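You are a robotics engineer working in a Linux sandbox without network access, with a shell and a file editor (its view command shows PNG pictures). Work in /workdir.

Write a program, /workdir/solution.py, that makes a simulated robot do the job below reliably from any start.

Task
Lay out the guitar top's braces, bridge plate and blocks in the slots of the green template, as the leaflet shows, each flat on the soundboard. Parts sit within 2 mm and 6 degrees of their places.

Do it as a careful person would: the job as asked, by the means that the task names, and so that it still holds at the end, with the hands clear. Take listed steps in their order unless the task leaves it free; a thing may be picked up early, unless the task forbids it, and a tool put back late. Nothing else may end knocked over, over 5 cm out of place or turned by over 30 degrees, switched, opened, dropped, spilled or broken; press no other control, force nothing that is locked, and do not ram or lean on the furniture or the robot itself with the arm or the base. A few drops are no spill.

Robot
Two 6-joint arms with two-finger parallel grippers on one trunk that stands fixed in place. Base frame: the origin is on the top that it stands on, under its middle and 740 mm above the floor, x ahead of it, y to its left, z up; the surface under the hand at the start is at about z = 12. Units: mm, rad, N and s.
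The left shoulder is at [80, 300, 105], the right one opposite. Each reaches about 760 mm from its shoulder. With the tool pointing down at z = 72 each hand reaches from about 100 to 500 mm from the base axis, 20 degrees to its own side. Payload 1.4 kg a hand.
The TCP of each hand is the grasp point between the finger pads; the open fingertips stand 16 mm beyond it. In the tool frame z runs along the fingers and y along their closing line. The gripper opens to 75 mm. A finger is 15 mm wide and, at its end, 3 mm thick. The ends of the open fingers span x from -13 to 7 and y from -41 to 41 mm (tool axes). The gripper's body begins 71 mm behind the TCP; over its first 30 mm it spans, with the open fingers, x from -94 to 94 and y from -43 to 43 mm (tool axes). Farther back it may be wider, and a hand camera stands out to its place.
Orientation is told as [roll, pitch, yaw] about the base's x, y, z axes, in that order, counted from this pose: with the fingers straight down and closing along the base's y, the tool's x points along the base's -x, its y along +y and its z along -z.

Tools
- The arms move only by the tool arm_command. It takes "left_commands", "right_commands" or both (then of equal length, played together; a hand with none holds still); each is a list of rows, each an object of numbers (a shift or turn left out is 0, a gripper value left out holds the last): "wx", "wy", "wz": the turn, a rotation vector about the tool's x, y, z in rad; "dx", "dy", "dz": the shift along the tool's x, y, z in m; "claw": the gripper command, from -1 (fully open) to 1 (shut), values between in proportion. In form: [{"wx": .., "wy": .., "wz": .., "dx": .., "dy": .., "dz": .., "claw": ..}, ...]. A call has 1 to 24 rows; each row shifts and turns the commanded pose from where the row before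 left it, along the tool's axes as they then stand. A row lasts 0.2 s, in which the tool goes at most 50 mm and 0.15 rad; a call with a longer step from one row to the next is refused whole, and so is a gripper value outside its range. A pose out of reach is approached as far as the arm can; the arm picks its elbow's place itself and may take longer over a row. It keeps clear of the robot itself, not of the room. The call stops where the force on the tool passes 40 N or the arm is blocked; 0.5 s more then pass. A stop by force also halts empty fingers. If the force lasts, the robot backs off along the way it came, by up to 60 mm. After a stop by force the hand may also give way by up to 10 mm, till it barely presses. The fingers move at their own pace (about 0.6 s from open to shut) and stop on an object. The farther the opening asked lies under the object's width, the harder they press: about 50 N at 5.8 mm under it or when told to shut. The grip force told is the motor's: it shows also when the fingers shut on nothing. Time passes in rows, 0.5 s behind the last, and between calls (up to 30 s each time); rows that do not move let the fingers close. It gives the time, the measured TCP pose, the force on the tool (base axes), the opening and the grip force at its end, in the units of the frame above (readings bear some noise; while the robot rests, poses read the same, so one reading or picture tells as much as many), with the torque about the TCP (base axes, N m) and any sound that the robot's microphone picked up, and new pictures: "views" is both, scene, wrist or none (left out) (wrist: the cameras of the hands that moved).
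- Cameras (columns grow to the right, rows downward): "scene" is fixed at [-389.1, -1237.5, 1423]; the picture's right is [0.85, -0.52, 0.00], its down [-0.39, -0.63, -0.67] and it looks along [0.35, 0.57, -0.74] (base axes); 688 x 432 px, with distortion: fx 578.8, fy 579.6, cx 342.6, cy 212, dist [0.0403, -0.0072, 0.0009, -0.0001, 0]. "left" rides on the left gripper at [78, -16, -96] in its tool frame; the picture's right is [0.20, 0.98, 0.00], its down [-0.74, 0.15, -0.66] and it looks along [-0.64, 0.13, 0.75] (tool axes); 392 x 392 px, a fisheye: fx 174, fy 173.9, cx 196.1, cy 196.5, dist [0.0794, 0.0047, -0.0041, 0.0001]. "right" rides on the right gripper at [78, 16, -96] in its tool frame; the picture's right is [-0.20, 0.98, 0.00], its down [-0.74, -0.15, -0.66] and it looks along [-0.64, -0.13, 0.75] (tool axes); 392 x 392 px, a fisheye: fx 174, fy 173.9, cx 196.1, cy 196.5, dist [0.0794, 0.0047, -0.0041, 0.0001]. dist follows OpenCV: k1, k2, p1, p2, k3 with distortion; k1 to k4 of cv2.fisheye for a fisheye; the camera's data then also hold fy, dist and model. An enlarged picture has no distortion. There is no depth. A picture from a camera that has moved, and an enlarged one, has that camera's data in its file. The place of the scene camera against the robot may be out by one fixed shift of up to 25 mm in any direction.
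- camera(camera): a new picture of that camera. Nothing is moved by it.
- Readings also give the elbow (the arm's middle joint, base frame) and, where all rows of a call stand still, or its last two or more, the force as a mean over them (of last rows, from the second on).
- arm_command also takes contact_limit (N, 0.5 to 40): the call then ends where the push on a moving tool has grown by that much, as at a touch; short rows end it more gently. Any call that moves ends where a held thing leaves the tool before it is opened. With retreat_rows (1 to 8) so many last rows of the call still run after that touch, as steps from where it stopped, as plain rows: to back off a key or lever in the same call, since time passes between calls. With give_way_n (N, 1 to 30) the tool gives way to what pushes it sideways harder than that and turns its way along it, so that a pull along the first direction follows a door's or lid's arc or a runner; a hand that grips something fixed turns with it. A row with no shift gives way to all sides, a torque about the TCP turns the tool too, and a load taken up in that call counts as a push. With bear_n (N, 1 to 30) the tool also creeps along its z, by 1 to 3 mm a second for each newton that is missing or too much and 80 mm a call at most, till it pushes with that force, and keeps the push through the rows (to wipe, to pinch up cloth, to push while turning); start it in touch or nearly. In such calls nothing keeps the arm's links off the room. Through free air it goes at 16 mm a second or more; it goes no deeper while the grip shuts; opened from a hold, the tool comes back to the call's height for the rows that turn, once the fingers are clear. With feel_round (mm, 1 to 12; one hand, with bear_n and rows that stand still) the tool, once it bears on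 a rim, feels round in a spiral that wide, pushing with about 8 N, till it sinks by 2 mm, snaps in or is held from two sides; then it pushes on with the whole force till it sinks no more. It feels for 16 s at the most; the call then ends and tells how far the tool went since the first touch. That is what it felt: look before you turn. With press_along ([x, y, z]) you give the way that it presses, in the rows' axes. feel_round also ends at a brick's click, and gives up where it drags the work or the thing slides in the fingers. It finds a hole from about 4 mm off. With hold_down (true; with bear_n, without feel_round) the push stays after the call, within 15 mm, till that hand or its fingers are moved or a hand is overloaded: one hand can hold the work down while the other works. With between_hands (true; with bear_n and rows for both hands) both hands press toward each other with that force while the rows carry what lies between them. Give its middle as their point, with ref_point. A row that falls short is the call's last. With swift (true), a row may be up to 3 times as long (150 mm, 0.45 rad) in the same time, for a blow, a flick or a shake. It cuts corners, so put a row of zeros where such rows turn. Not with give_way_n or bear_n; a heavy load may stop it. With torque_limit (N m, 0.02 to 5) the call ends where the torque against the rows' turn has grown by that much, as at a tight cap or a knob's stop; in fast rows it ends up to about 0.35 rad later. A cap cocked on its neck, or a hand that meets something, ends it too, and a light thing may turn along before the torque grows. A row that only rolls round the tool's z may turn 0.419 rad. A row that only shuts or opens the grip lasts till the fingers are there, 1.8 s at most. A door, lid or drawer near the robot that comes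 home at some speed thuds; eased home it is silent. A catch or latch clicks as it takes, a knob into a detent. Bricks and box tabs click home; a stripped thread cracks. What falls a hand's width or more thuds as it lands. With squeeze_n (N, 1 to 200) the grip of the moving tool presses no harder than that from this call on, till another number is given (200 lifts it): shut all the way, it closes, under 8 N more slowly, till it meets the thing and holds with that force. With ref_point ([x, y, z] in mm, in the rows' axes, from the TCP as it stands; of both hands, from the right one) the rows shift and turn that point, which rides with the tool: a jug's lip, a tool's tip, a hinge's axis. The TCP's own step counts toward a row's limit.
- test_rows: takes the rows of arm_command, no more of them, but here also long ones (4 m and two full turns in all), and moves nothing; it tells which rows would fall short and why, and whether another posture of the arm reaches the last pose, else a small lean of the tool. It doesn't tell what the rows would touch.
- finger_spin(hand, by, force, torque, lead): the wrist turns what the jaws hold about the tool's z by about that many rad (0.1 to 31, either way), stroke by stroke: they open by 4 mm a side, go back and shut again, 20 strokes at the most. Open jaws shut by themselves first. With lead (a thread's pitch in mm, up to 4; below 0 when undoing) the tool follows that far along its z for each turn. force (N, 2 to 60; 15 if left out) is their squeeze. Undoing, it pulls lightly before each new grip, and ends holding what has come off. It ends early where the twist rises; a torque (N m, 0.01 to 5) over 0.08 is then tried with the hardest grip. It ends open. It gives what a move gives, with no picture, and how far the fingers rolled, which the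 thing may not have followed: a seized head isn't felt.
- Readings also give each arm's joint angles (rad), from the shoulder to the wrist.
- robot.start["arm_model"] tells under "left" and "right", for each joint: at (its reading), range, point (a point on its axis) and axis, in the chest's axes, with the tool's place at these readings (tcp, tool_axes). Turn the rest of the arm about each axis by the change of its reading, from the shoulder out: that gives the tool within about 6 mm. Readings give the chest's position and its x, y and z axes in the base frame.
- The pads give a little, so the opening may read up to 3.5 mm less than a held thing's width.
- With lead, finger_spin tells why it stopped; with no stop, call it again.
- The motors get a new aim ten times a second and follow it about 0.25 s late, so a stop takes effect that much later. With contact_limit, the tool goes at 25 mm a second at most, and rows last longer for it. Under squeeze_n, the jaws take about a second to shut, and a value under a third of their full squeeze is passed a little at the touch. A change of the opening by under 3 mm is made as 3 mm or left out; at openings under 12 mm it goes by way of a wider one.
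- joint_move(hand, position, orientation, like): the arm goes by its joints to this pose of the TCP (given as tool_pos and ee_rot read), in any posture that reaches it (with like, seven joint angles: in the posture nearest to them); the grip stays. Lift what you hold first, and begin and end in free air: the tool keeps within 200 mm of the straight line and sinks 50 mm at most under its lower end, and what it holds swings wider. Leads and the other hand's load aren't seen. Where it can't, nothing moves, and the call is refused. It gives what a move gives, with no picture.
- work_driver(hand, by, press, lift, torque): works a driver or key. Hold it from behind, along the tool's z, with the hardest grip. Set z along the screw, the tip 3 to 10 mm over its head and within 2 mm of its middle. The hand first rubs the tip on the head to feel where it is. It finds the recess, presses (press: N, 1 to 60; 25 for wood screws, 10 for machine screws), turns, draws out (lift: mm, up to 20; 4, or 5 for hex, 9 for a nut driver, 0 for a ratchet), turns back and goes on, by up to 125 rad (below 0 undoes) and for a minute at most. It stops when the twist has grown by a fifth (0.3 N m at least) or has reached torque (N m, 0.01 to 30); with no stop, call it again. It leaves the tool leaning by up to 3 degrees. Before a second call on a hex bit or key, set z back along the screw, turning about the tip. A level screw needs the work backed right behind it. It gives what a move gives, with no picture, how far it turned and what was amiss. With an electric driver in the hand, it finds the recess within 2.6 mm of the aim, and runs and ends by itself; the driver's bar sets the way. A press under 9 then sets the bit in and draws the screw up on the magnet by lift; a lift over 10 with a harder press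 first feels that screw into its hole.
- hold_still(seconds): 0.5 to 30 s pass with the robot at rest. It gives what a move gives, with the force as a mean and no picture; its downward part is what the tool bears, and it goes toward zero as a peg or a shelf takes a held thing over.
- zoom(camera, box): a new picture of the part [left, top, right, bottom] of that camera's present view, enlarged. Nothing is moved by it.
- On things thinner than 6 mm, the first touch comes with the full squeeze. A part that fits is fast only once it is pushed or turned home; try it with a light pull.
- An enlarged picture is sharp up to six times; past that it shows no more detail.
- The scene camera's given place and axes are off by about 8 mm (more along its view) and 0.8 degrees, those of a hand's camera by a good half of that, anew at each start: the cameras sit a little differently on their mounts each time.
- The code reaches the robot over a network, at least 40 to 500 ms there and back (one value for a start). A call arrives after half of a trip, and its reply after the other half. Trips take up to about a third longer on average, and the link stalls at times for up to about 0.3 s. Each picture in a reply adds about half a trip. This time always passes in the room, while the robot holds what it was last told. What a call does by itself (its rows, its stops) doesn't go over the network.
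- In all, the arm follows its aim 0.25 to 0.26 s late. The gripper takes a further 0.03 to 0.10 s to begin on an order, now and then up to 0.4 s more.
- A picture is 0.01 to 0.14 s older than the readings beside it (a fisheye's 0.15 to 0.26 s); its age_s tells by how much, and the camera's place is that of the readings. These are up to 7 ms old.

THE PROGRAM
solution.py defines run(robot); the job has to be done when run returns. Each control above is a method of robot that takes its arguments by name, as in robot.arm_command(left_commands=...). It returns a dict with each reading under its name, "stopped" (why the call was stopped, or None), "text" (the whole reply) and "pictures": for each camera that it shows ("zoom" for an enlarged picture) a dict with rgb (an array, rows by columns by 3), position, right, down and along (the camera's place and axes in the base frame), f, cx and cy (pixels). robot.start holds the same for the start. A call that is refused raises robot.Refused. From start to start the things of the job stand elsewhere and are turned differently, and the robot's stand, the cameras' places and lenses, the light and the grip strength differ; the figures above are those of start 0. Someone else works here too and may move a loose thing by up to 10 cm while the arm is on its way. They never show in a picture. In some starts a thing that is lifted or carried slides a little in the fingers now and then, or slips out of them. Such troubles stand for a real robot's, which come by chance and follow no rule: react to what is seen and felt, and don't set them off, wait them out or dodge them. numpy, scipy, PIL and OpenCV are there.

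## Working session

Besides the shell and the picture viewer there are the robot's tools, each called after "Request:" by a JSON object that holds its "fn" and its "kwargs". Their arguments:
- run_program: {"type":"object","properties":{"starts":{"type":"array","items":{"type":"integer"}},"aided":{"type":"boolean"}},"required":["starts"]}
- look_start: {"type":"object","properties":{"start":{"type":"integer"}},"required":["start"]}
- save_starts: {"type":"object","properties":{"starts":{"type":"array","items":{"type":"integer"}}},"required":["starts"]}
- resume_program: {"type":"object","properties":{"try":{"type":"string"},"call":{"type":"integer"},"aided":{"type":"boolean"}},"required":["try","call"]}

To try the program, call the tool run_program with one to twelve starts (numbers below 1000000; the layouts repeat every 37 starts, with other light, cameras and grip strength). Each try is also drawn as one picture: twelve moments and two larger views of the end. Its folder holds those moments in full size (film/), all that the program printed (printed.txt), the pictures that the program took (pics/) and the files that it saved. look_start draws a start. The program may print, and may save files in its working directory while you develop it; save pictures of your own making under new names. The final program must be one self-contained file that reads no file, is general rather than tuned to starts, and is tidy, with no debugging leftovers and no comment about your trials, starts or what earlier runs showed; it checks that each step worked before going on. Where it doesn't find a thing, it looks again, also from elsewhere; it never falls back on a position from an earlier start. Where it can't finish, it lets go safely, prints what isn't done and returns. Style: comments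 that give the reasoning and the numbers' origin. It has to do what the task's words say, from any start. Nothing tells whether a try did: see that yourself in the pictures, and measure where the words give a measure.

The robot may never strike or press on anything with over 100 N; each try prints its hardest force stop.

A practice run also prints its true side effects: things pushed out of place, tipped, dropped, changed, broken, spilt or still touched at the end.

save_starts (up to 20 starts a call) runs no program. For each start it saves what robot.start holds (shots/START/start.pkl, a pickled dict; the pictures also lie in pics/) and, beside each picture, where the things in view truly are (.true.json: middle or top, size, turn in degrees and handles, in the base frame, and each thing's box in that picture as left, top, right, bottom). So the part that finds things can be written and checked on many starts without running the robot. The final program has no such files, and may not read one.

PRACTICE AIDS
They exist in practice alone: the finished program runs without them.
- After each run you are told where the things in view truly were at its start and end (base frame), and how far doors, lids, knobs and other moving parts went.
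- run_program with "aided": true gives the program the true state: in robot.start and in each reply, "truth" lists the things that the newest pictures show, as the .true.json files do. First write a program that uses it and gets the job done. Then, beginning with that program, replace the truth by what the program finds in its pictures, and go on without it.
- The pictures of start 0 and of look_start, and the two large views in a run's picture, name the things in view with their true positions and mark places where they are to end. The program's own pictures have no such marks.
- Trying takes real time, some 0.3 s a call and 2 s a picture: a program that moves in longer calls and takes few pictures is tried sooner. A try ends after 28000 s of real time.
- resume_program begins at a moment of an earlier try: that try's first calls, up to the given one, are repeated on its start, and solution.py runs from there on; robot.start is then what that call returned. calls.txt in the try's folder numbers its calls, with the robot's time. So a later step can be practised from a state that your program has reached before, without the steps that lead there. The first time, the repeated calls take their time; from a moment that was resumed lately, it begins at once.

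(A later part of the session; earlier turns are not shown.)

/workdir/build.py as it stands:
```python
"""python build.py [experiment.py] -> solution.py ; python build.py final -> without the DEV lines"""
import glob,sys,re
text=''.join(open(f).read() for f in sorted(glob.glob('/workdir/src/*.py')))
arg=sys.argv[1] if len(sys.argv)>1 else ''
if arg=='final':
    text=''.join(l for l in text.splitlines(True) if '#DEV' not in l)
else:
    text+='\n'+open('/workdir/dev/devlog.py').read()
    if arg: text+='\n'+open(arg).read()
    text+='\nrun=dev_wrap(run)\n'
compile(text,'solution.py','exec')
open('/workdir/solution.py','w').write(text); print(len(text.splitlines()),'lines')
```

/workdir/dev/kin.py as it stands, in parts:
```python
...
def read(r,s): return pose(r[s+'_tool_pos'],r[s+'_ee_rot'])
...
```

Request:
{"fn": "run_program", "kwargs": {"starts": [121,122,123,124,125,126,127,128,129,130,131,132]}}

```text
start 121: the program ran to its end; ended at 1876 s after 995 calls; force stops 0; side effects: none; picture: runs/073_start121/film.png
truly, at the start (base frame, mm): lower cross brace middle [460.0, 10.0, 8.0], turned 180.0 degrees; upper cross brace middle [184.0, -715.0, 8.0], turned -21.0 degrees; transverse bar middle [330.0, 41.0, 8.0], turned 3.0 degrees; flat brace middle [274.0, 93.0, 11.0], turned 1.0 degrees; long tone bar middle [145.0, -379.0, 7.0], turned -87.0 degrees; short tone bar middle [239.0, -505.0, 7.0], turned 6.0 degrees; long finger brace middle [221.0, 157.0, 6.0], turned 147.0 degrees; short finger brace middle [477.0, 124.0, 6.0], turned 135.0 degrees; long finger brace middle [134.0, -564.0, 6.0], turned -43.0 degrees; short finger brace middle [191.0, -592.0, 6.0], turned 87.0 degrees; bridge plate middle [419.0, -597.0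, 10.0], turned 0.0 degrees; neck block middle [361.0, 201.0, 29.0], turned -154.0 degrees; end block middle [410.0, 104.0, 33.0], turned -17.0 degrees; pickup cover middle [429.0, 340.0, 12.0], turned -95.0 degrees; maple spacer middle [359.0, 285.0, 5.0], turned -87.0 degrees; pole piece middle [299.0, 315.0, 19.0], turned -90.0 degrees
truly, at the end (base frame, mm): lower cross brace middle [382.0, -258.0, 23.0], turned -45.0 degrees; upper cross brace middle [326.0, -258.0, 23.0], turned -135.0 degrees; transverse bar middle [354.0, -116.0, 23.0], turned 0.0 degrees; flat brace middle [353.0, -93.0, 18.0], turned 180.0 degrees; long tone bar middle [341.0, -355.0, 22.0], turned 20.0 degrees; short tone bar middle [384.0, -382.0, 22.0], turned 20.0 degrees; long finger brace middle [268.0, -263.0, 21.0], turned -45.0 degrees; short finger brace middle [241.0, -301.0, 21.0], turned -45.0 degrees; long finger brace middle [440.0, -263.0, 21.0], turned 45.0 degrees; short finger brace middle [466.0, -301.0, 21.0], turned -135.0 degrees; bridge plate middle [354.0, -289.0, 17.0], turned -90.0 degrees; neck block middle [354.0, -66.0, 44.0], turned -90.0 degrees; end block middle [354.0, -438.0, 48.0], turned -89.0 degrees; bar magnet middle [247.0, 530.0, 5.0], turned -86.0 degrees; maple spacer middle [359.0, 385.0, 5.0], turned -93.0 degrees; pickup base plate middle [254.0, 695.0, 18.0], turned -90.0 degrees
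All parts sit in their slots.

start 122: the program ran to its end; ended at 1885 s after 994 calls; force stops 0; side effects: none; picture: runs/073_start122/film.png
truly, at the start (base frame, mm): lower cross brace middle [215.0, -31.0, 8.0], turned -172.0 degrees; upper cross brace middle [348.0, -519.0, 8.0], turned 1.0 degrees; transverse bar middle [340.0, 201.0, 8.0], turned 10.0 degrees; flat brace middle [223.0, 67.0, 3.0], turned 6.0 degrees; long tone bar middle [165.0, -386.0, 7.0], turned -101.0 degrees; short tone bar middle [203.0, -613.0, 7.0], turned 126.0 degrees; long finger brace middle [224.0, 139.0, 6.0], turned -18.0 degrees; short finger brace middle [384.0, 99.0, 6.0], turned 65.0 degrees; long finger brace middle [330.0, -663.0, 6.0], turned -135.0 degrees; short finger brace middle [305.0, -764.0, 6.0], turned 97.0 degrees; bridge plate middle [421.0, -597.0, 10.0], turned -4.0 degrees; neck block middle [433.0, 25.0, 29.0], turned -147.0 degrees; end block middle [437.0, 116.0, 33.0], turned -47.0 degrees; pickup cover middle [429.0, 340.0, 12.0], turned -95.0 degrees; maple spacer middle [359.0, 285.0, 5.0], turned -87.0 degrees; pole piece middle [299.0, 315.0, 19.0], turned -90.0 degrees
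truly, at the end (base frame, mm): lower cross brace middle [382.0, -258.0, 23.0], turned -45.0 degrees; upper cross brace middle [325.0, -259.0, 23.0], turned -135.0 degrees; transverse bar middle [354.0, -116.0, 23.0], turned 0.0 degrees; flat brace middle [353.0, -93.0, 18.0], turned 0.0 degrees; long tone bar middle [341.0, -356.0, 22.0], turned 20.0 degrees; short tone bar middle [383.0, -382.0, 22.0], turned -160.0 degrees; long finger brace middle [267.0, -262.0, 21.0], turned -45.0 degrees; short finger brace middle [467.0, -301.0, 21.0], turned 45.0 degrees; long finger brace middle [441.0, -263.0, 21.0], turned 45.0 degrees; short finger brace middle [241.0, -301.0, 21.0], turned 135.0 degrees; bridge plate middle [354.0, -289.0, 17.0], turned -90.0 degrees; neck block middle [354.0, -68.0, 44.0], turned -90.0 degrees; end block middle [354.0, -439.0, 48.0], turned -90.0 degrees; pole piece middle [254.0, 315.0, 19.0], turned -90.0 degrees; pole piece middle [299.0, 355.0, 19.0], turned -90.0 degrees; pole piece middle [254.0, 275.0, 19.0], turned -90.0 degrees
Setback with the flat brace: something lies under the fingers beside the flat brace.
All parts sit in their slots.

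start 123: the program ran to its end; ended at 2264 s after 1092 calls; force stops 0; side effects: none; picture: runs/073_start123/film.png
truly, at the start (base frame, mm): lower cross brace middle [285.0, 94.0, 8.0], turned 14.0 degrees; upper cross brace middle [486.0, -553.0, 8.0], turned -80.0 degrees; transverse bar middle [220.0, 306.0, 8.0], turned -179.0 degrees; flat brace middle [399.0, 180.0, 3.0], turned -7.0 degrees; long tone bar middle [263.0, -382.0, 7.0], turned -2.0 degrees; short tone bar middle [280.0, -467.0, 7.0], turned 33.0 degrees; long finger brace middle [454.0, 301.0, 6.0], turned -42.0 degrees; short finger brace middle [511.0, 97.0, 6.0], turned -115.0 degrees; long finger brace middle [71.0, -427.0, 6.0], turned -40.0 degrees; short finger brace middle [110.0, -521.0, 6.0], turned -16.0 degrees; bridge plate middle [419.0, -497.0, 10.0], turned 0.0 degrees; neck block middle [275.0, 243.0, 29.0], turned -92.0 degrees; end block middle [394.0, 244.0, 33.0], turned 29.0 degrees; maple spacer middle [359.0, 385.0, 5.0], turned -87.0 degrees; pole piece middle [299.0, 375.0, 19.0], turned -90.0 degrees; pickup cover middle [429.0, 440.0, 12.0], turned -95.0 degrees
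truly, at the end (base frame, mm): lower cross brace middle [382.0, -158.0, 23.0], turned -45.0 degrees; upper cross brace middle [325.0, -159.0, 23.0], turned -135.0 degrees; transverse bar middle [355.0, -16.0, 23.0], turned 180.0 degrees; flat brace middle [353.0, 7.0, 18.0], turned 0.0 degrees; long tone bar middle [342.0, -255.0, 22.0], turned 20.0 degrees; short tone bar middle [383.0, -282.0, 22.0], turned -160.0 degrees; long finger brace middle [440.0, -163.0, 21.0], turned 45.0 degrees; short finger brace middle [466.0, -202.0, 21.0], turned 45.0 degrees; long finger brace middle [267.0, -162.0, 21.0], turned -45.0 degrees; short finger brace middle [242.0, -201.0, 21.0], turned 135.0 degrees; bridge plate middle [354.0, -189.0, 17.0], turned -90.0 degrees; neck block middle [354.0, 33.0, 44.0], turned -90.0 degrees; end block middle [354.0, -338.0, 48.0], turned 90.0 degrees; maple spacer middle [359.0, 485.0, 5.0], turned -93.0 degrees; pickup cover middle [429.0, 440.0, 12.0], turned -95.0 degrees
Setback with the short finger brace: the short finger brace is not where it was.
All parts sit in their slots.

start 124: the program ran to its end; ended at 2039 s after 1055 calls; force stops 0; side effects: none; picture: runs/073_start124/film.png
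truly, at the start (base frame, mm): lower cross brace middle [358.0, -20.0, 8.0], turned 3.0 degrees; upper cross brace middle [472.0, -484.0, 8.0], turned 178.0 degrees; transverse bar middle [335.0, 32.0, 8.0], turned -6.0 degrees; flat brace middle [210.0, 110.0, 3.0], turned -1.0 degrees; long tone bar middle [227.0, -540.0, 7.0], turned 9.0 degrees; short tone bar middle [92.0, -620.0, 7.0], turned 26.0 degrees; long finger brace middle [175.0, 210.0, 6.0], turned 10.0 degrees; short finger brace middle [205.0, 41.0, 6.0], turned -60.0 degrees; long finger brace middle [604.0, -578.0, 6.0], turned -151.0 degrees; short finger brace middle [292.0, -627.0, 6.0], turned -80.0 degrees; bridge plate middle [419.0, -597.0, 10.0], turned 0.0 degrees; neck block middle [583.0, 54.0, 29.0], turned -90.0 degrees; end block middle [353.0, 150.0, 33.0], turned 3.0 degrees; pickup cover middle [429.0, 340.0, 12.0], turned -95.0 degrees; maple spacer middle [359.0, 285.0, 5.0], turned -87.0 degrees; pole piece middle [299.0, 315.0, 19.0], turned -90.0 degrees
truly, at the end (base frame, mm): lower cross brace middle [382.0, -258.0, 23.0], turned -45.0 degrees; upper cross brace middle [325.0, -259.0, 23.0], turned -135.0 degrees; transverse bar middle [354.0, -116.0, 23.0], turned 0.0 degrees; flat brace middle [353.0, -93.0, 18.0], turned 180.0 degrees; long tone bar middle [342.0, -356.0, 22.0], turned 20.0 degrees; short tone bar middle [384.0, -383.0, 22.0], turned 20.0 degrees; long finger brace middle [268.0, -262.0, 21.0], turned -45.0 degrees; short finger brace middle [241.0, -301.0, 21.0], turned 135.0 degrees; long finger brace middle [440.0, -262.0, 21.0], turned -135.0 degrees; short finger brace middle [467.0, -301.0, 21.0], turned 45.0 degrees; bridge plate middle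 [354.0, -289.0, 17.0], turned -91.0 degrees; neck block middle [354.0, -68.0, 44.0], turned -90.0 degrees; end block middle [354.0, -439.0, 48.0], turned -90.0 degrees; bar magnet middle [247.0, 530.0, 5.0], turned -86.0 degrees; pickup base plate middle [254.0, 695.0, 18.0], turned -90.0 degrees; maple spacer middle [359.0, 385.0, 5.0], turned -93.0 degrees
All parts sit in their slots.

start 125: the program ran to its end; ended at 3161 s after 1569 calls; force stops 0; side effects: none; picture: runs/073_start125/film.png
truly, at the start (base frame, mm): lower cross brace middle [345.0, -19.0, 8.0], turned -3.0 degrees; upper cross brace middle [472.0, -480.0, 8.0], turned -6.0 degrees; transverse bar middle [313.0, 26.0, 8.0], turned 1.0 degrees; flat brace middle [206.0, 92.0, 7.0], turned 35.0 degrees; long tone bar middle [300.0, -612.0, 7.0], turned -30.0 degrees; short tone bar middle [135.0, -341.0, 7.0], turned 84.0 degrees; long finger brace middle [322.0, 211.0, 6.0], turned -144.0 degrees; short finger brace middle [570.0, 102.0, 6.0], turned 66.0 degrees; long finger brace middle [231.0, -509.0, 6.0], turned -154.0 degrees; short finger brace middle [348.0, -726.0, 6.0], turned 143.0 degrees; bridge plate middle [419.0, -597.0, 10.0], turned 0.0 degrees; neck block middle [474.0, 137.0, 29.0], turned -13.0 degrees; end block middle [461.0, 51.0, 33.0], turned 7.0 degrees; pickup cover middle [429.0, 340.0, 12.0], turned -95.0 degrees; maple spacer middle [359.0, 285.0, 5.0], turned -87.0 degrees; pole piece middle [299.0, 315.0, 19.0], turned -90.0 degrees
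truly, at the end (base frame, mm): lower cross brace middle [382.0, -259.0, 23.0], turned -45.0 degrees; upper cross brace middle [326.0, -259.0, 23.0], turned -135.0 degrees; transverse bar middle [354.0, -116.0, 23.0], turned 0.0 degrees; flat brace middle [353.0, -93.0, 18.0], turned 0.0 degrees; long tone bar middle [341.0, -355.0, 22.0], turned 20.0 degrees; short tone bar middle [383.0, -382.0, 22.0], turned -160.0 degrees; long finger brace middle [268.0, -263.0, 21.0], turned 135.0 degrees; short finger brace middle [241.0, -301.0, 21.0], turned 135.0 degrees; long finger brace middle [441.0, -263.0, 21.0], turned -135.0 degrees; short finger brace middle [467.0, -301.0, 21.0], turned -135.0 degrees; bridge plate middle [354.0, -289.0, 17.0], turned -90.0 degrees; neck block middle [354.0, -67.0, 44.0], turned 90.0 degrees; end block middle [354.0, -438.0, 48.0], turned -90.0 degrees; pole piece middle [254.0, 315.0, 19.0], turned -90.0 degrees; pole piece middle [299.0, 355.0, 19.0], turned -90.0 degrees; pole piece middle [254.0, 275.0, 19.0], turned -90.0 degrees
Setback with the flat brace: the fingers missed the flat brace.
Setback with the flat brace: the fingers missed the flat brace.
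Setback with the flat brace: something lies under the fingers beside the flat brace.
Setback with the flat brace: something lies under the fingers beside the flat brace.
Setback with the short finger brace: the short finger brace is not where it was.
The short finger brace has to be set upright.
Setback with the short finger brace: the fingers missed the short finger brace.
The short finger brace has to be set upright.
Setback with the short finger brace: something lies under the fingers beside the short finger brace.
The short finger brace has to be set upright.
Setback with the short finger brace: the fingers missed the short finger brace.
The short finger brace has to be set upright.
Setback with the short finger brace: the fingers missed the short finger brace.
The short finger brace has to be set upright.
Setback with the short finger brace: the fingers missed the short finger brace.
The short finger brace has to be set upright.
The short finger brace has to be set upright.
The short finger brace has to be set upright.
All parts sit in their slots.

start 126: the program ran to its end; ended at 2033 s after 1022 calls; force stops 0; side effects: none; picture: runs/073_start126/film.png
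truly, at the start (base frame, mm): lower cross brace middle [377.0, -94.0, 8.0], turned 177.0 degrees; upper cross brace middle [358.0, -571.0, 8.0], turned -180.0 degrees; transverse bar middle [240.0, -52.0, 8.0], turned 2.0 degrees; flat brace middle [143.0, -114.0, 3.0], turned 15.0 degrees; long tone bar middle [262.0, -732.0, 7.0], turned 5.0 degrees; short tone bar middle [275.0, -652.0, 7.0], turned -32.0 degrees; long finger brace middle [196.0, 83.0, 6.0], turned -56.0 degrees; short finger brace middle [404.0, 102.0, 6.0], turned 148.0 degrees; long finger brace middle [49.0, -495.0, 6.0], turned -51.0 degrees; short finger brace middle [504.0, -669.0, 6.0], turned 168.0 degrees; bridge plate middle [419.0, -697.0, 10.0], turned 0.0 degrees; neck block middle [114.0, 20.0, 29.0], turned -45.0 degrees; end block middle [350.0, 51.0, 33.0], turned -25.0 degrees; pickup cover middle [429.0, 240.0, 12.0], turned -95.0 degrees; maple spacer middle [359.0, 285.0, 5.0], turned -93.0 degrees; pole piece middle [299.0, 295.0, 19.0], turned -90.0 degrees
truly, at the end (base frame, mm): lower cross brace middle [382.0, -358.0, 23.0], turned -45.0 degrees; upper cross brace middle [326.0, -359.0, 23.0], turned -135.0 degrees; transverse bar middle [354.0, -216.0, 23.0], turned 0.0 degrees; long tone bar middle [341.0, -455.0, 22.0], turned -160.0 degrees; short tone bar middle [384.0, -482.0, 22.0], turned 20.0 degrees; long finger brace middle [267.0, -362.0, 21.0], turned 135.0 degrees; short finger brace middle [242.0, -401.0, 21.0], turned 135.0 degrees; long finger brace middle [441.0, -363.0, 21.0], turned 45.0 degrees; short finger brace middle [466.0, -401.0, 21.0], turned -134.0 degrees; bridge plate middle [354.0, -389.0, 17.0], turned -90.0 degrees; neck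 block middle [354.0, -167.0, 44.0], turned -89.0 degrees; end block middle [354.0, -538.0, 48.0], turned -90.0 degrees; bar magnet middle [247.0, 430.0, 5.0], turned -86.0 degrees; pickup base plate middle [254.0, 595.0, 18.0], turned -90.0 degrees; pole piece middle [254.0, 295.0, 19.0], turned -90.0 degrees; pole piece middle [254.0, 255.0, 19.0], turned -90.0 degrees
Setback with the short finger brace: the short finger brace is not where it was.
All parts sit in their slots.

start 127: the program ran to its end; ended at 1627 s after 902 calls; force stops 0; side effects: none; picture: runs/073_start127/film.png
truly, at the start (base frame, mm): lower cross brace middle [381.0, -21.0, 8.0], turned 2.0 degrees; upper cross brace middle [341.0, -473.0, 8.0], turned 3.0 degrees; transverse bar middle [445.0, 34.0, 8.0], turned 5.0 degrees; flat brace middle [302.0, 136.0, 3.0], turned -15.0 degrees; long tone bar middle [245.0, -630.0, 7.0], turned 178.0 degrees; short tone bar middle [85.0, -486.0, 7.0], turned -149.0 degrees; long finger brace middle [153.0, 212.0, 6.0], turned 118.0 degrees; short finger brace middle [254.0, 30.0, 6.0], turned -147.0 degrees; long finger brace middle [423.0, -725.0, 6.0], turned 157.0 degrees; short finger brace middle [266.0, -567.0, 6.0], turned -73.0 degrees; bridge plate middle [422.0, -594.0, 10.0], turned -2.0 degrees; neck block middle [482.0, 233.0, 29.0], turned 53.0 degrees; end block middle [407.0, 100.0, 33.0], turned 2.0 degrees; pickup cover middle [429.0, 340.0, 12.0], turned -95.0 degrees; maple spacer middle [359.0, 285.0, 5.0], turned -87.0 degrees; pole piece middle [299.0, 315.0, 19.0], turned -90.0 degrees
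truly, at the end (base frame, mm): lower cross brace middle [382.0, -258.0, 23.0], turned -45.0 degrees; upper cross brace middle [325.0, -259.0, 23.0], turned -135.0 degrees; transverse bar middle [355.0, -116.0, 23.0], turned 0.0 degrees; flat brace middle [353.0, -93.0, 18.0], turned 0.0 degrees; long tone bar middle [341.0, -355.0, 22.0], turned -160.0 degrees; short tone bar middle [384.0, -382.0, 22.0], turned -160.0 degrees; long finger brace middle [268.0, -263.0, 21.0], turned 135.0 degrees; short finger brace middle [241.0, -301.0, 21.0], turned 135.0 degrees; long finger brace middle [441.0, -263.0, 21.0], turned -135.0 degrees; short finger brace middle [466.0, -302.0, 21.0], turned 45.0 degrees; bridge plate middle [355.0, -289.0, 17.0], turned -91.0 degrees; neck block middle [354.0, -68.0, 44.0], turned 90.0 degrees; end block middle [354.0, -438.0, 48.0], turned -90.0 degrees; pole piece middle [254.0, 395.0, 19.0], turned -90.0 degrees; pole piece middle [254.0, 355.0, 19.0], turned -90.0 degrees; pole piece middle [299.0, 395.0, 19.0], turned -90.0 degrees
Setback with the short finger brace: the short finger brace is not where it was.
All parts sit in their slots.

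start 128: the program ran to its end; ended at 2384 s after 1165 calls; force stops 0; side effects: none; picture: runs/073_start128/film.png
truly, at the start (base frame, mm): lower cross brace middle [230.0, 120.0, 8.0], turned -180.0 degrees; upper cross brace middle [167.0, -504.0, 8.0], turned 171.0 degrees; transverse bar middle [172.0, -9.0, 8.0], turned 176.0 degrees; flat brace middle [222.0, 61.0, 4.0], turned 15.0 degrees; long tone bar middle [61.0, -636.0, 7.0], turned -80.0 degrees; short tone bar middle [351.0, -542.0, 7.0], turned 114.0 degrees; long finger brace middle [111.0, 195.0, 6.0], turned 30.0 degrees; short finger brace middle [303.0, 167.0, 6.0], turned -60.0 degrees; long finger brace middle [155.0, -585.0, 6.0], turned -9.0 degrees; short finger brace middle [491.0, -528.0, 6.0], turned -154.0 degrees; bridge plate middle [421.0, -598.0, 10.0], turned 5.0 degrees; neck block middle [580.0, 91.0, 29.0], turned 83.0 degrees; end block middle [500.0, 157.0, 33.0], turned -17.0 degrees; pickup cover middle [429.0, 340.0, 12.0], turned -95.0 degrees; maple spacer middle [359.0, 285.0, 5.0], turned -87.0 degrees; pole piece middle [299.0, 315.0, 19.0], turned -90.0 degrees
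truly, at the end (base frame, mm): lower cross brace middle [382.0, -258.0, 23.0], turned -45.0 degrees; upper cross brace middle [326.0, -258.0, 23.0], turned -135.0 degrees; transverse bar middle [353.0, -116.0, 23.0], turned 0.0 degrees; flat brace middle [354.0, -93.0, 18.0], turned 0.0 degrees; long tone bar middle [342.0, -355.0, 22.0], turned 20.0 degrees; short tone bar middle [383.0, -382.0, 22.0], turned -160.0 degrees; long finger brace middle [268.0, -263.0, 21.0], turned -45.0 degrees; short finger brace middle [242.0, -302.0, 21.0], turned 135.0 degrees; long finger brace middle [440.0, -263.0, 21.0], turned 45.0 degrees; short finger brace middle [467.0, -301.0, 21.0], turned -135.0 degrees; bridge plate middle [354.0, -289.0, 17.0], turned -90.0 degrees; neck block middle [354.0, -67.0, 44.0], turned 90.0 degrees; end block middle [354.0, -438.0, 48.0], turned -90.0 degrees; maple spacer middle [359.0, 385.0, 5.0], turned -93.0 degrees; maple spacer middle [359.0, 285.0, 5.0], turned -87.0 degrees
Setback with the long finger brace: the long finger brace is not where it was.
Setback with the long finger brace: the long finger brace does not go into its slot.
Setback with the transverse bar: the transverse bar is not where it was.
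All parts sit in their slots.

start 129: the program ran to its end; ended at 2151 s after 987 calls; force stops 0; side effects: none; picture: runs/073_start129/film.png
truly, at the start (base frame, mm): lower cross brace middle [460.0, 72.0, 8.0], turned 172.0 degrees; upper cross brace middle [184.0, -536.0, 8.0], turned 110.0 degrees; transverse bar middle [579.0, 232.0, 8.0], turned -20.0 degrees; flat brace middle [269.0, 136.0, 3.0], turned 15.0 degrees; long tone bar middle [363.0, -615.0, 7.0], turned 24.0 degrees; short tone bar middle [584.0, -475.0, 7.0], turned 27.0 degrees; long finger brace middle [31.0, 123.0, 6.0], turned -108.0 degrees; short finger brace middle [152.0, 32.0, 6.0], turned -10.0 degrees; long finger brace middle [317.0, -522.0, 6.0], turned -178.0 degrees; short finger brace middle [262.0, -420.0, 6.0], turned -95.0 degrees; bridge plate middle [419.0, -497.0, 10.0], turned 0.0 degrees; neck block middle [294.0, 318.0, 29.0], turned 4.0 degrees; end block middle [422.0, 245.0, 33.0], turned -41.0 degrees; maple spacer middle [359.0, 385.0, 5.0], turned -87.0 degrees; pole piece middle [299.0, 375.0, 19.0], turned -90.0 degrees; pickup cover middle [429.0, 440.0, 12.0], turned -95.0 degrees
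truly, at the end (base frame, mm): lower cross brace middle [382.0, -158.0, 23.0], turned -45.0 degrees; upper cross brace middle [325.0, -159.0, 23.0], turned -135.0 degrees; transverse bar middle [354.0, -16.0, 23.0], turned 0.0 degrees; flat brace middle [354.0, 7.0, 18.0], turned 0.0 degrees; long tone bar middle [341.0, -255.0, 22.0], turned -160.0 degrees; short tone bar middle [385.0, -282.0, 22.0], turned 20.0 degrees; long finger brace middle [268.0, -163.0, 21.0], turned 135.0 degrees; short finger brace middle [242.0, -202.0, 21.0], turned 135.0 degrees; long finger brace middle [440.0, -162.0, 21.0], turned -135.0 degrees; short finger brace middle [467.0, -201.0, 21.0], turned 45.0 degrees; bridge plate middle [354.0, -189.0, 17.0], turned -90.0 degrees; neck block middle [354.0, 33.0, 44.0], turned -90.0 degrees; end block middle [354.0, -338.0, 48.0], turned 90.0 degrees; pole piece middle [254.0, 415.0, 19.0], turned -90.0 degrees; pole piece middle [254.0, 375.0, 19.0], turned -90.0 degrees; maple spacer middle [359.0, 485.0, 5.0], turned -93.0 degrees
Setback with the flat brace: the flat brace is not where it was.
All parts sit in their slots.

start 130: the program ran to its end; ended at 1800 s after 950 calls; force stops 0; side effects: none; picture: runs/073_start130/film.png
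truly, at the start (base frame, mm): lower cross brace middle [257.0, -2.0, 8.0], turned 1.0 degrees; upper cross brace middle [181.0, -550.0, 8.0], turned 87.0 degrees; transverse bar middle [580.0, 165.0, 8.0], turned 86.0 degrees; flat brace middle [194.0, 65.0, 8.0], turned 17.0 degrees; long tone bar middle [508.0, -604.0, 7.0], turned -63.0 degrees; short tone bar middle [296.0, -589.0, 7.0], turned -16.0 degrees; long finger brace middle [357.0, 186.0, 6.0], turned 64.0 degrees; short finger brace middle [418.0, 5.0, 6.0], turned -93.0 degrees; long finger brace middle [244.0, -688.0, 6.0], turned 137.0 degrees; short finger brace middle [397.0, -706.0, 6.0], turned -158.0 degrees; bridge plate middle [424.0, -594.0, 10.0], turned -2.0 degrees; neck block middle [463.0, 10.0, 29.0], turned -8.0 degrees; end block middle [434.0, 144.0, 33.0], turned -24.0 degrees; pickup cover middle [429.0, 340.0, 12.0], turned -95.0 degrees; maple spacer middle [359.0, 285.0, 5.0], turned -87.0 degrees; pole piece middle [299.0, 315.0, 19.0], turned -90.0 degrees
truly, at the end (base frame, mm): lower cross brace middle [382.0, -258.0, 23.0], turned -45.0 degrees; upper cross brace middle [325.0, -259.0, 23.0], turned -135.0 degrees; transverse bar middle [355.0, -116.0, 23.0], turned 180.0 degrees; flat brace middle [353.0, -93.0, 18.0], turned 180.0 degrees; long tone bar middle [342.0, -355.0, 22.0], turned 20.0 degrees; short tone bar middle [383.0, -382.0, 22.0], turned 20.0 degrees; long finger brace middle [441.0, -262.0, 21.0], turned 45.0 degrees; short finger brace middle [466.0, -302.0, 21.0], turned -135.0 degrees; long finger brace middle [267.0, -263.0, 21.0], turned 135.0 degrees; short finger brace middle [241.0, -301.0, 21.0], turned 135.0 degrees; bridge plate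 middle [354.0, -289.0, 17.0], turned -90.0 degrees; neck block middle [354.0, -67.0, 44.0], turned -90.0 degrees; end block middle [354.0, -439.0, 48.0], turned -90.0 degrees; pole piece middle [254.0, 395.0, 19.0], turned -90.0 degrees; bar magnet middle [247.0, 530.0, 5.0], turned -86.0 degrees; pole piece middle [254.0, 355.0, 19.0], turned -90.0 degrees
All parts sit in their slots.

start 131: the program ran to its end; ended at 1856 s after 954 calls; force stops 0; side effects: none; picture: runs/073_start131/film.png
truly, at the start (base frame, mm): lower cross brace middle [87.0, -86.0, 8.0], turned 98.0 degrees; upper cross brace middle [421.0, -599.0, 8.0], turned 96.0 degrees; transverse bar middle [173.0, 97.0, 8.0], turned 0.0 degrees; flat brace middle [164.0, 143.0, 10.0], turned 8.0 degrees; long tone bar middle [70.0, -481.0, 7.0], turned 112.0 degrees; short tone bar middle [72.0, -625.0, 7.0], turned -156.0 degrees; long finger brace middle [464.0, 56.0, 6.0], turned -150.0 degrees; short finger brace middle [180.0, 31.0, 6.0], turned -137.0 degrees; long finger brace middle [292.0, -472.0, 6.0], turned -28.0 degrees; short finger brace middle [279.0, -530.0, 6.0], turned 41.0 degrees; bridge plate middle [369.0, -547.0, 10.0], turned 0.0 degrees; neck block middle [232.0, 237.0, 29.0], turned -110.0 degrees; end block middle [441.0, 179.0, 33.0], turned -44.0 degrees; pickup cover middle [379.0, 390.0, 12.0], turned -95.0 degrees; maple spacer middle [309.0, 335.0, 5.0], turned -87.0 degrees; pole piece middle [249.0, 325.0, 19.0], turned -90.0 degrees
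truly, at the end (base frame, mm): lower cross brace middle [332.0, -209.0, 23.0], turned -45.0 degrees; upper cross brace middle [275.0, -209.0, 23.0], turned -135.0 degrees; transverse bar middle [303.0, -66.0, 23.0], turned 0.0 degrees; flat brace middle [304.0, -43.0, 18.0], turned 0.0 degrees; long tone bar middle [291.0, -305.0, 22.0], turned -160.0 degrees; short tone bar middle [333.0, -332.0, 22.0], turned -160.0 degrees; long finger brace middle [217.0, -212.0, 21.0], turned 134.0 degrees; short finger brace middle [191.0, -251.0, 21.0], turned 135.0 degrees; long finger brace middle [390.0, -212.0, 21.0], turned 45.0 degrees; short finger brace middle [416.0, -251.0, 21.0], turned 45.0 degrees; bridge plate middle [304.0, -239.0, 17.0], turned -90.0 degrees; neck block middle [304.0, -17.0, 44.0], turned -90.0 degrees; end block middle [304.0, -388.0, 48.0], turned 90.0 degrees; pole piece middle [204.0, 325.0, 19.0], turned -90.0 degrees; pole piece middle [249.0, 325.0, 19.0], turned -90.0 degrees; maple spacer middle [309.0, 435.0, 5.0], turned -93.0 degrees
Setback with the flat brace: the flat brace is not where it was.
All parts sit in their slots.

start 132: the program ran to its end; ended at 1968 s after 967 calls; force stops 0; side effects: none; picture: runs/073_start132/film.png
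truly, at the start (base frame, mm): lower cross brace middle [233.0, -92.0, 8.0], turned 4.0 degrees; upper cross brace middle [398.0, -603.0, 8.0], turned 3.0 degrees; transverse bar middle [147.0, 84.0, 8.0], turned -22.0 degrees; flat brace middle [380.0, -28.0, 3.0], turned 3.0 degrees; long tone bar middle [514.0, -720.0, 7.0], turned 111.0 degrees; short tone bar middle [37.0, -525.0, 7.0], turned -61.0 degrees; long finger brace middle [453.0, -93.0, 6.0], turned -125.0 degrees; short finger brace middle [148.0, -22.0, 6.0], turned -165.0 degrees; long finger brace middle [128.0, -731.0, 6.0], turned -173.0 degrees; short finger brace middle [345.0, -733.0, 6.0], turned -35.0 degrees; bridge plate middle [419.0, -697.0, 10.0], turned 0.0 degrees; neck block middle [297.0, 109.0, 29.0], turned 96.0 degrees; end block middle [396.0, 48.0, 33.0], turned 8.0 degrees; pickup cover middle [429.0, 240.0, 12.0], turned -95.0 degrees; maple spacer middle [359.0, 285.0, 5.0], turned -93.0 degrees; pole piece middle [299.0, 295.0, 19.0], turned -90.0 degrees
truly, at the end (base frame, mm): lower cross brace middle [382.0, -358.0, 23.0], turned -45.0 degrees; upper cross brace middle [326.0, -358.0, 23.0], turned -135.0 degrees; transverse bar middle [353.0, -216.0, 23.0], turned 0.0 degrees; flat brace middle [354.0, -193.0, 18.0], turned 0.0 degrees; long tone bar middle [341.0, -455.0, 22.0], turned -160.0 degrees; short tone bar middle [383.0, -482.0, 22.0], turned 20.0 degrees; long finger brace middle [440.0, -363.0, 21.0], turned -135.0 degrees; short finger brace middle [241.0, -401.0, 21.0], turned 135.0 degrees; long finger brace middle [268.0, -363.0, 21.0], turned -45.0 degrees; short finger brace middle [466.0, -402.0, 21.0], turned 45.0 degrees; bridge plate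 middle [354.0, -389.0, 17.0], turned -90.0 degrees; neck block middle [354.0, -167.0, 44.0], turned 90.0 degrees; end block middle [354.0, -538.0, 48.0], turned -90.0 degrees; bar magnet middle [247.0, 430.0, 5.0], turned -86.0 degrees; pole piece middle [254.0, 295.0, 19.0], turned -90.0 degrees; pole piece middle [254.0, 255.0, 19.0], turned -90.0 degrees
Setback with the short finger brace: the short finger brace is not where it was.
All parts sit in their slots.
```

```bash
cd /workdir && mkdir -p dev/src_073 && cp src/* dev/src_073/ && python build.py final && wc -l solution.py && awk 'length>120' solution.py | wc -l && grep -n "DEV" solution.py | head; grep -n "open(\|pickle\|imwrite\|truth" solution.py | head; python -c "import ast;ast.parse(open('solution.py').read());print('ok')"; ls runs | tail -20
```

```text
2579 lines
2579 solution.py
0
ok
068_start117
068_start119
068_start120
069_start115
069_start117
070_start115
071_start115
072_start115
073_start121
073_start122
073_start123
073_start124
073_start125
073_start126
073_start127
073_start128
073_start129
073_start130
073_start131
073_start132
```

```bash
cd /workdir && cp solution.py dev/final_074.py && sed -n 1,140p solution.py
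```

```text
"""Lay out a guitar top's braces, bridge plate and blocks in the slots of the green template.

The slots leave half a mm of play, while the soft arms err by several mm and degrees. So the program

1. finds where each hand's camera sits by looking at the fingers, looks all round for free space, and
   calibrates both arms on the template;
2. finds each part by its wood's colour, and tells which it is by fitting the kit's outlines to enlarged views;
3. takes the parts in the leaflet's order. One that no hand can seat from where it lies is first laid down
   at a handier place, raked nearer, or set upright;
4. sees the held part and its slot in the same pictures, and works the part in along the slot's walls;
5. looks at each seated part from two sides, and at all of them again at the end.

A step that has not worked raises a Setback. The hands are then freed, and the part is looked for anew.
"""

import collections
import contextlib
import functools
import itertools

import cv2
import numpy as np
from scipy.linalg import block_diag
from scipy.ndimage import distance_transform_edt, gaussian_filter1d, grey_opening, map_coordinates
from scipy.optimize import least_squares
from scipy.sparse.csgraph import dijkstra
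from scipy.spatial import ConvexHull
from scipy.spatial.transform import Rotation

# ----------------------------------------------------------------------------------------------
# Geometry. Units are mm and rad; a pose is a 4 x 4 matrix.
# ----------------------------------------------------------------------------------------------

UP = np.array([0.0, 0.0, 1.0])
TOOL_DOWN = np.diag([-1.0, 1.0, -1.0, 1.0])  # the tool's axes at zero roll, pitch and yaw


def shift(x=0.0, y=0.0, z=0.0):
    """A translation; arrays give a stack of them."""
    pose = np.tile(np.eye(4), np.broadcast(x, y, z).shape + (1, 1))
    pose[..., 0, 3], pose[..., 1, 3], pose[..., 2, 3] = x, y, z
    return pose


def turn(axis, angle):
    """A rotation about x, y or z (axis 0, 1, 2); an array gives a stack of them."""
    i, j = (axis + 1) % 3, (axis + 2) % 3
    pose = np.tile(np.eye(4), np.shape(angle) + (1, 1))
    pose[..., i, i] = pose[..., j, j] = np.cos(angle)
    pose[..., j, i] = np.sin(angle)
    pose[..., i, j] = -pose[..., j, i]
    return pose


def flat_pose(x, y, z, yaw):
    return shift(x, y, z) @ turn(2, yaw)


def frame(axes, origin):
    """The pose whose axes are nearest to the given columns."""
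    u, _, v = np.linalg.svd(axes)
    pose = shift(*origin)
    pose[:3, :3] = u @ v
    return pose


def aligning(a, b):
    """The least rotation that takes one direction to another."""
    axis = np.cross(a, b)
    return from_twist(np.r_[0, 0, 0, unit(axis) * np.arctan2(norm(axis), np.dot(a, b))])


def inverse(pose):
    return np.linalg.inv(pose)


def place(pose, points):
    return np.asarray(points, float) @ pose[:3, :3].T + pose[:3, 3]


def place_each(poses, points):
    return points @ np.swapaxes(poses[..., :3, :3], -1, -2) + poses[..., None, :3, 3]


def from_twist(twist):
    """A pose from six numbers: a shift and a rotation vector."""
    pose = np.eye(4)
    pose[:3, 3] = twist[:3]
    pose[:3, :3] = cv2.Rodrigues(np.array(twist[3:6], float))[0]
    return pose


def to_twist(pose):
    return np.concatenate([pose[..., :3, 3], Rotation.from_matrix(pose[..., :3, :3]).as_rotvec()], -1)


def yaw_of(pose):
    return np.arctan2(pose[1, 0], pose[0, 0])


def norm(vectors):
    return np.linalg.norm(vectors, axis=-1)


def unit(vectors):
    return vectors / (norm(vectors)[..., None] + 1e-12)


def dot(a, b):
    return (a * b).sum(-1)


def grown(points, margin):
    return (points[:, None] + margin * np.vstack([np.eye(3), -np.eye(3)])).reshape(-1, 3)


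def segment_distance(points, a, b):
    along = np.clip(dot(points - a, b - a) / (dot(b - a, b - a) + 1e-9), 0, 1)
    return norm(points - a - along[..., None] * (b - a))


def box_distance(points, pose, low, high):
    """Distance from a box given in the axes of a pose; below zero inside it."""
    local = place(inverse(pose), points)
    beyond = np.maximum(low - local, local - high)
    return norm(np.maximum(beyond, 0)) + np.minimum(beyond.max(-1), 0)


class Linkage:
    """Closed-form kinematics of one arm, with its lengths and ranges from the robot's arm_model.

    The six angles are: azimuth, three bends in the arm's upright plane, the hand's sideways
    lean and its spin. The last two axes meet in one point, the wrist, which lies in that plane.
    """

    def __init__(self, model, chest):
        real = [i for i, (low, high) in enumerate(model["range"]) if high > low]
        points = place(chest, model["point"])[real]
        axes = np.array(model["axis"])[real] @ chest[:3, :3].T
        tool = chest @ frame(np.transpose(model["tool_axes"]), model["tcp"])
```

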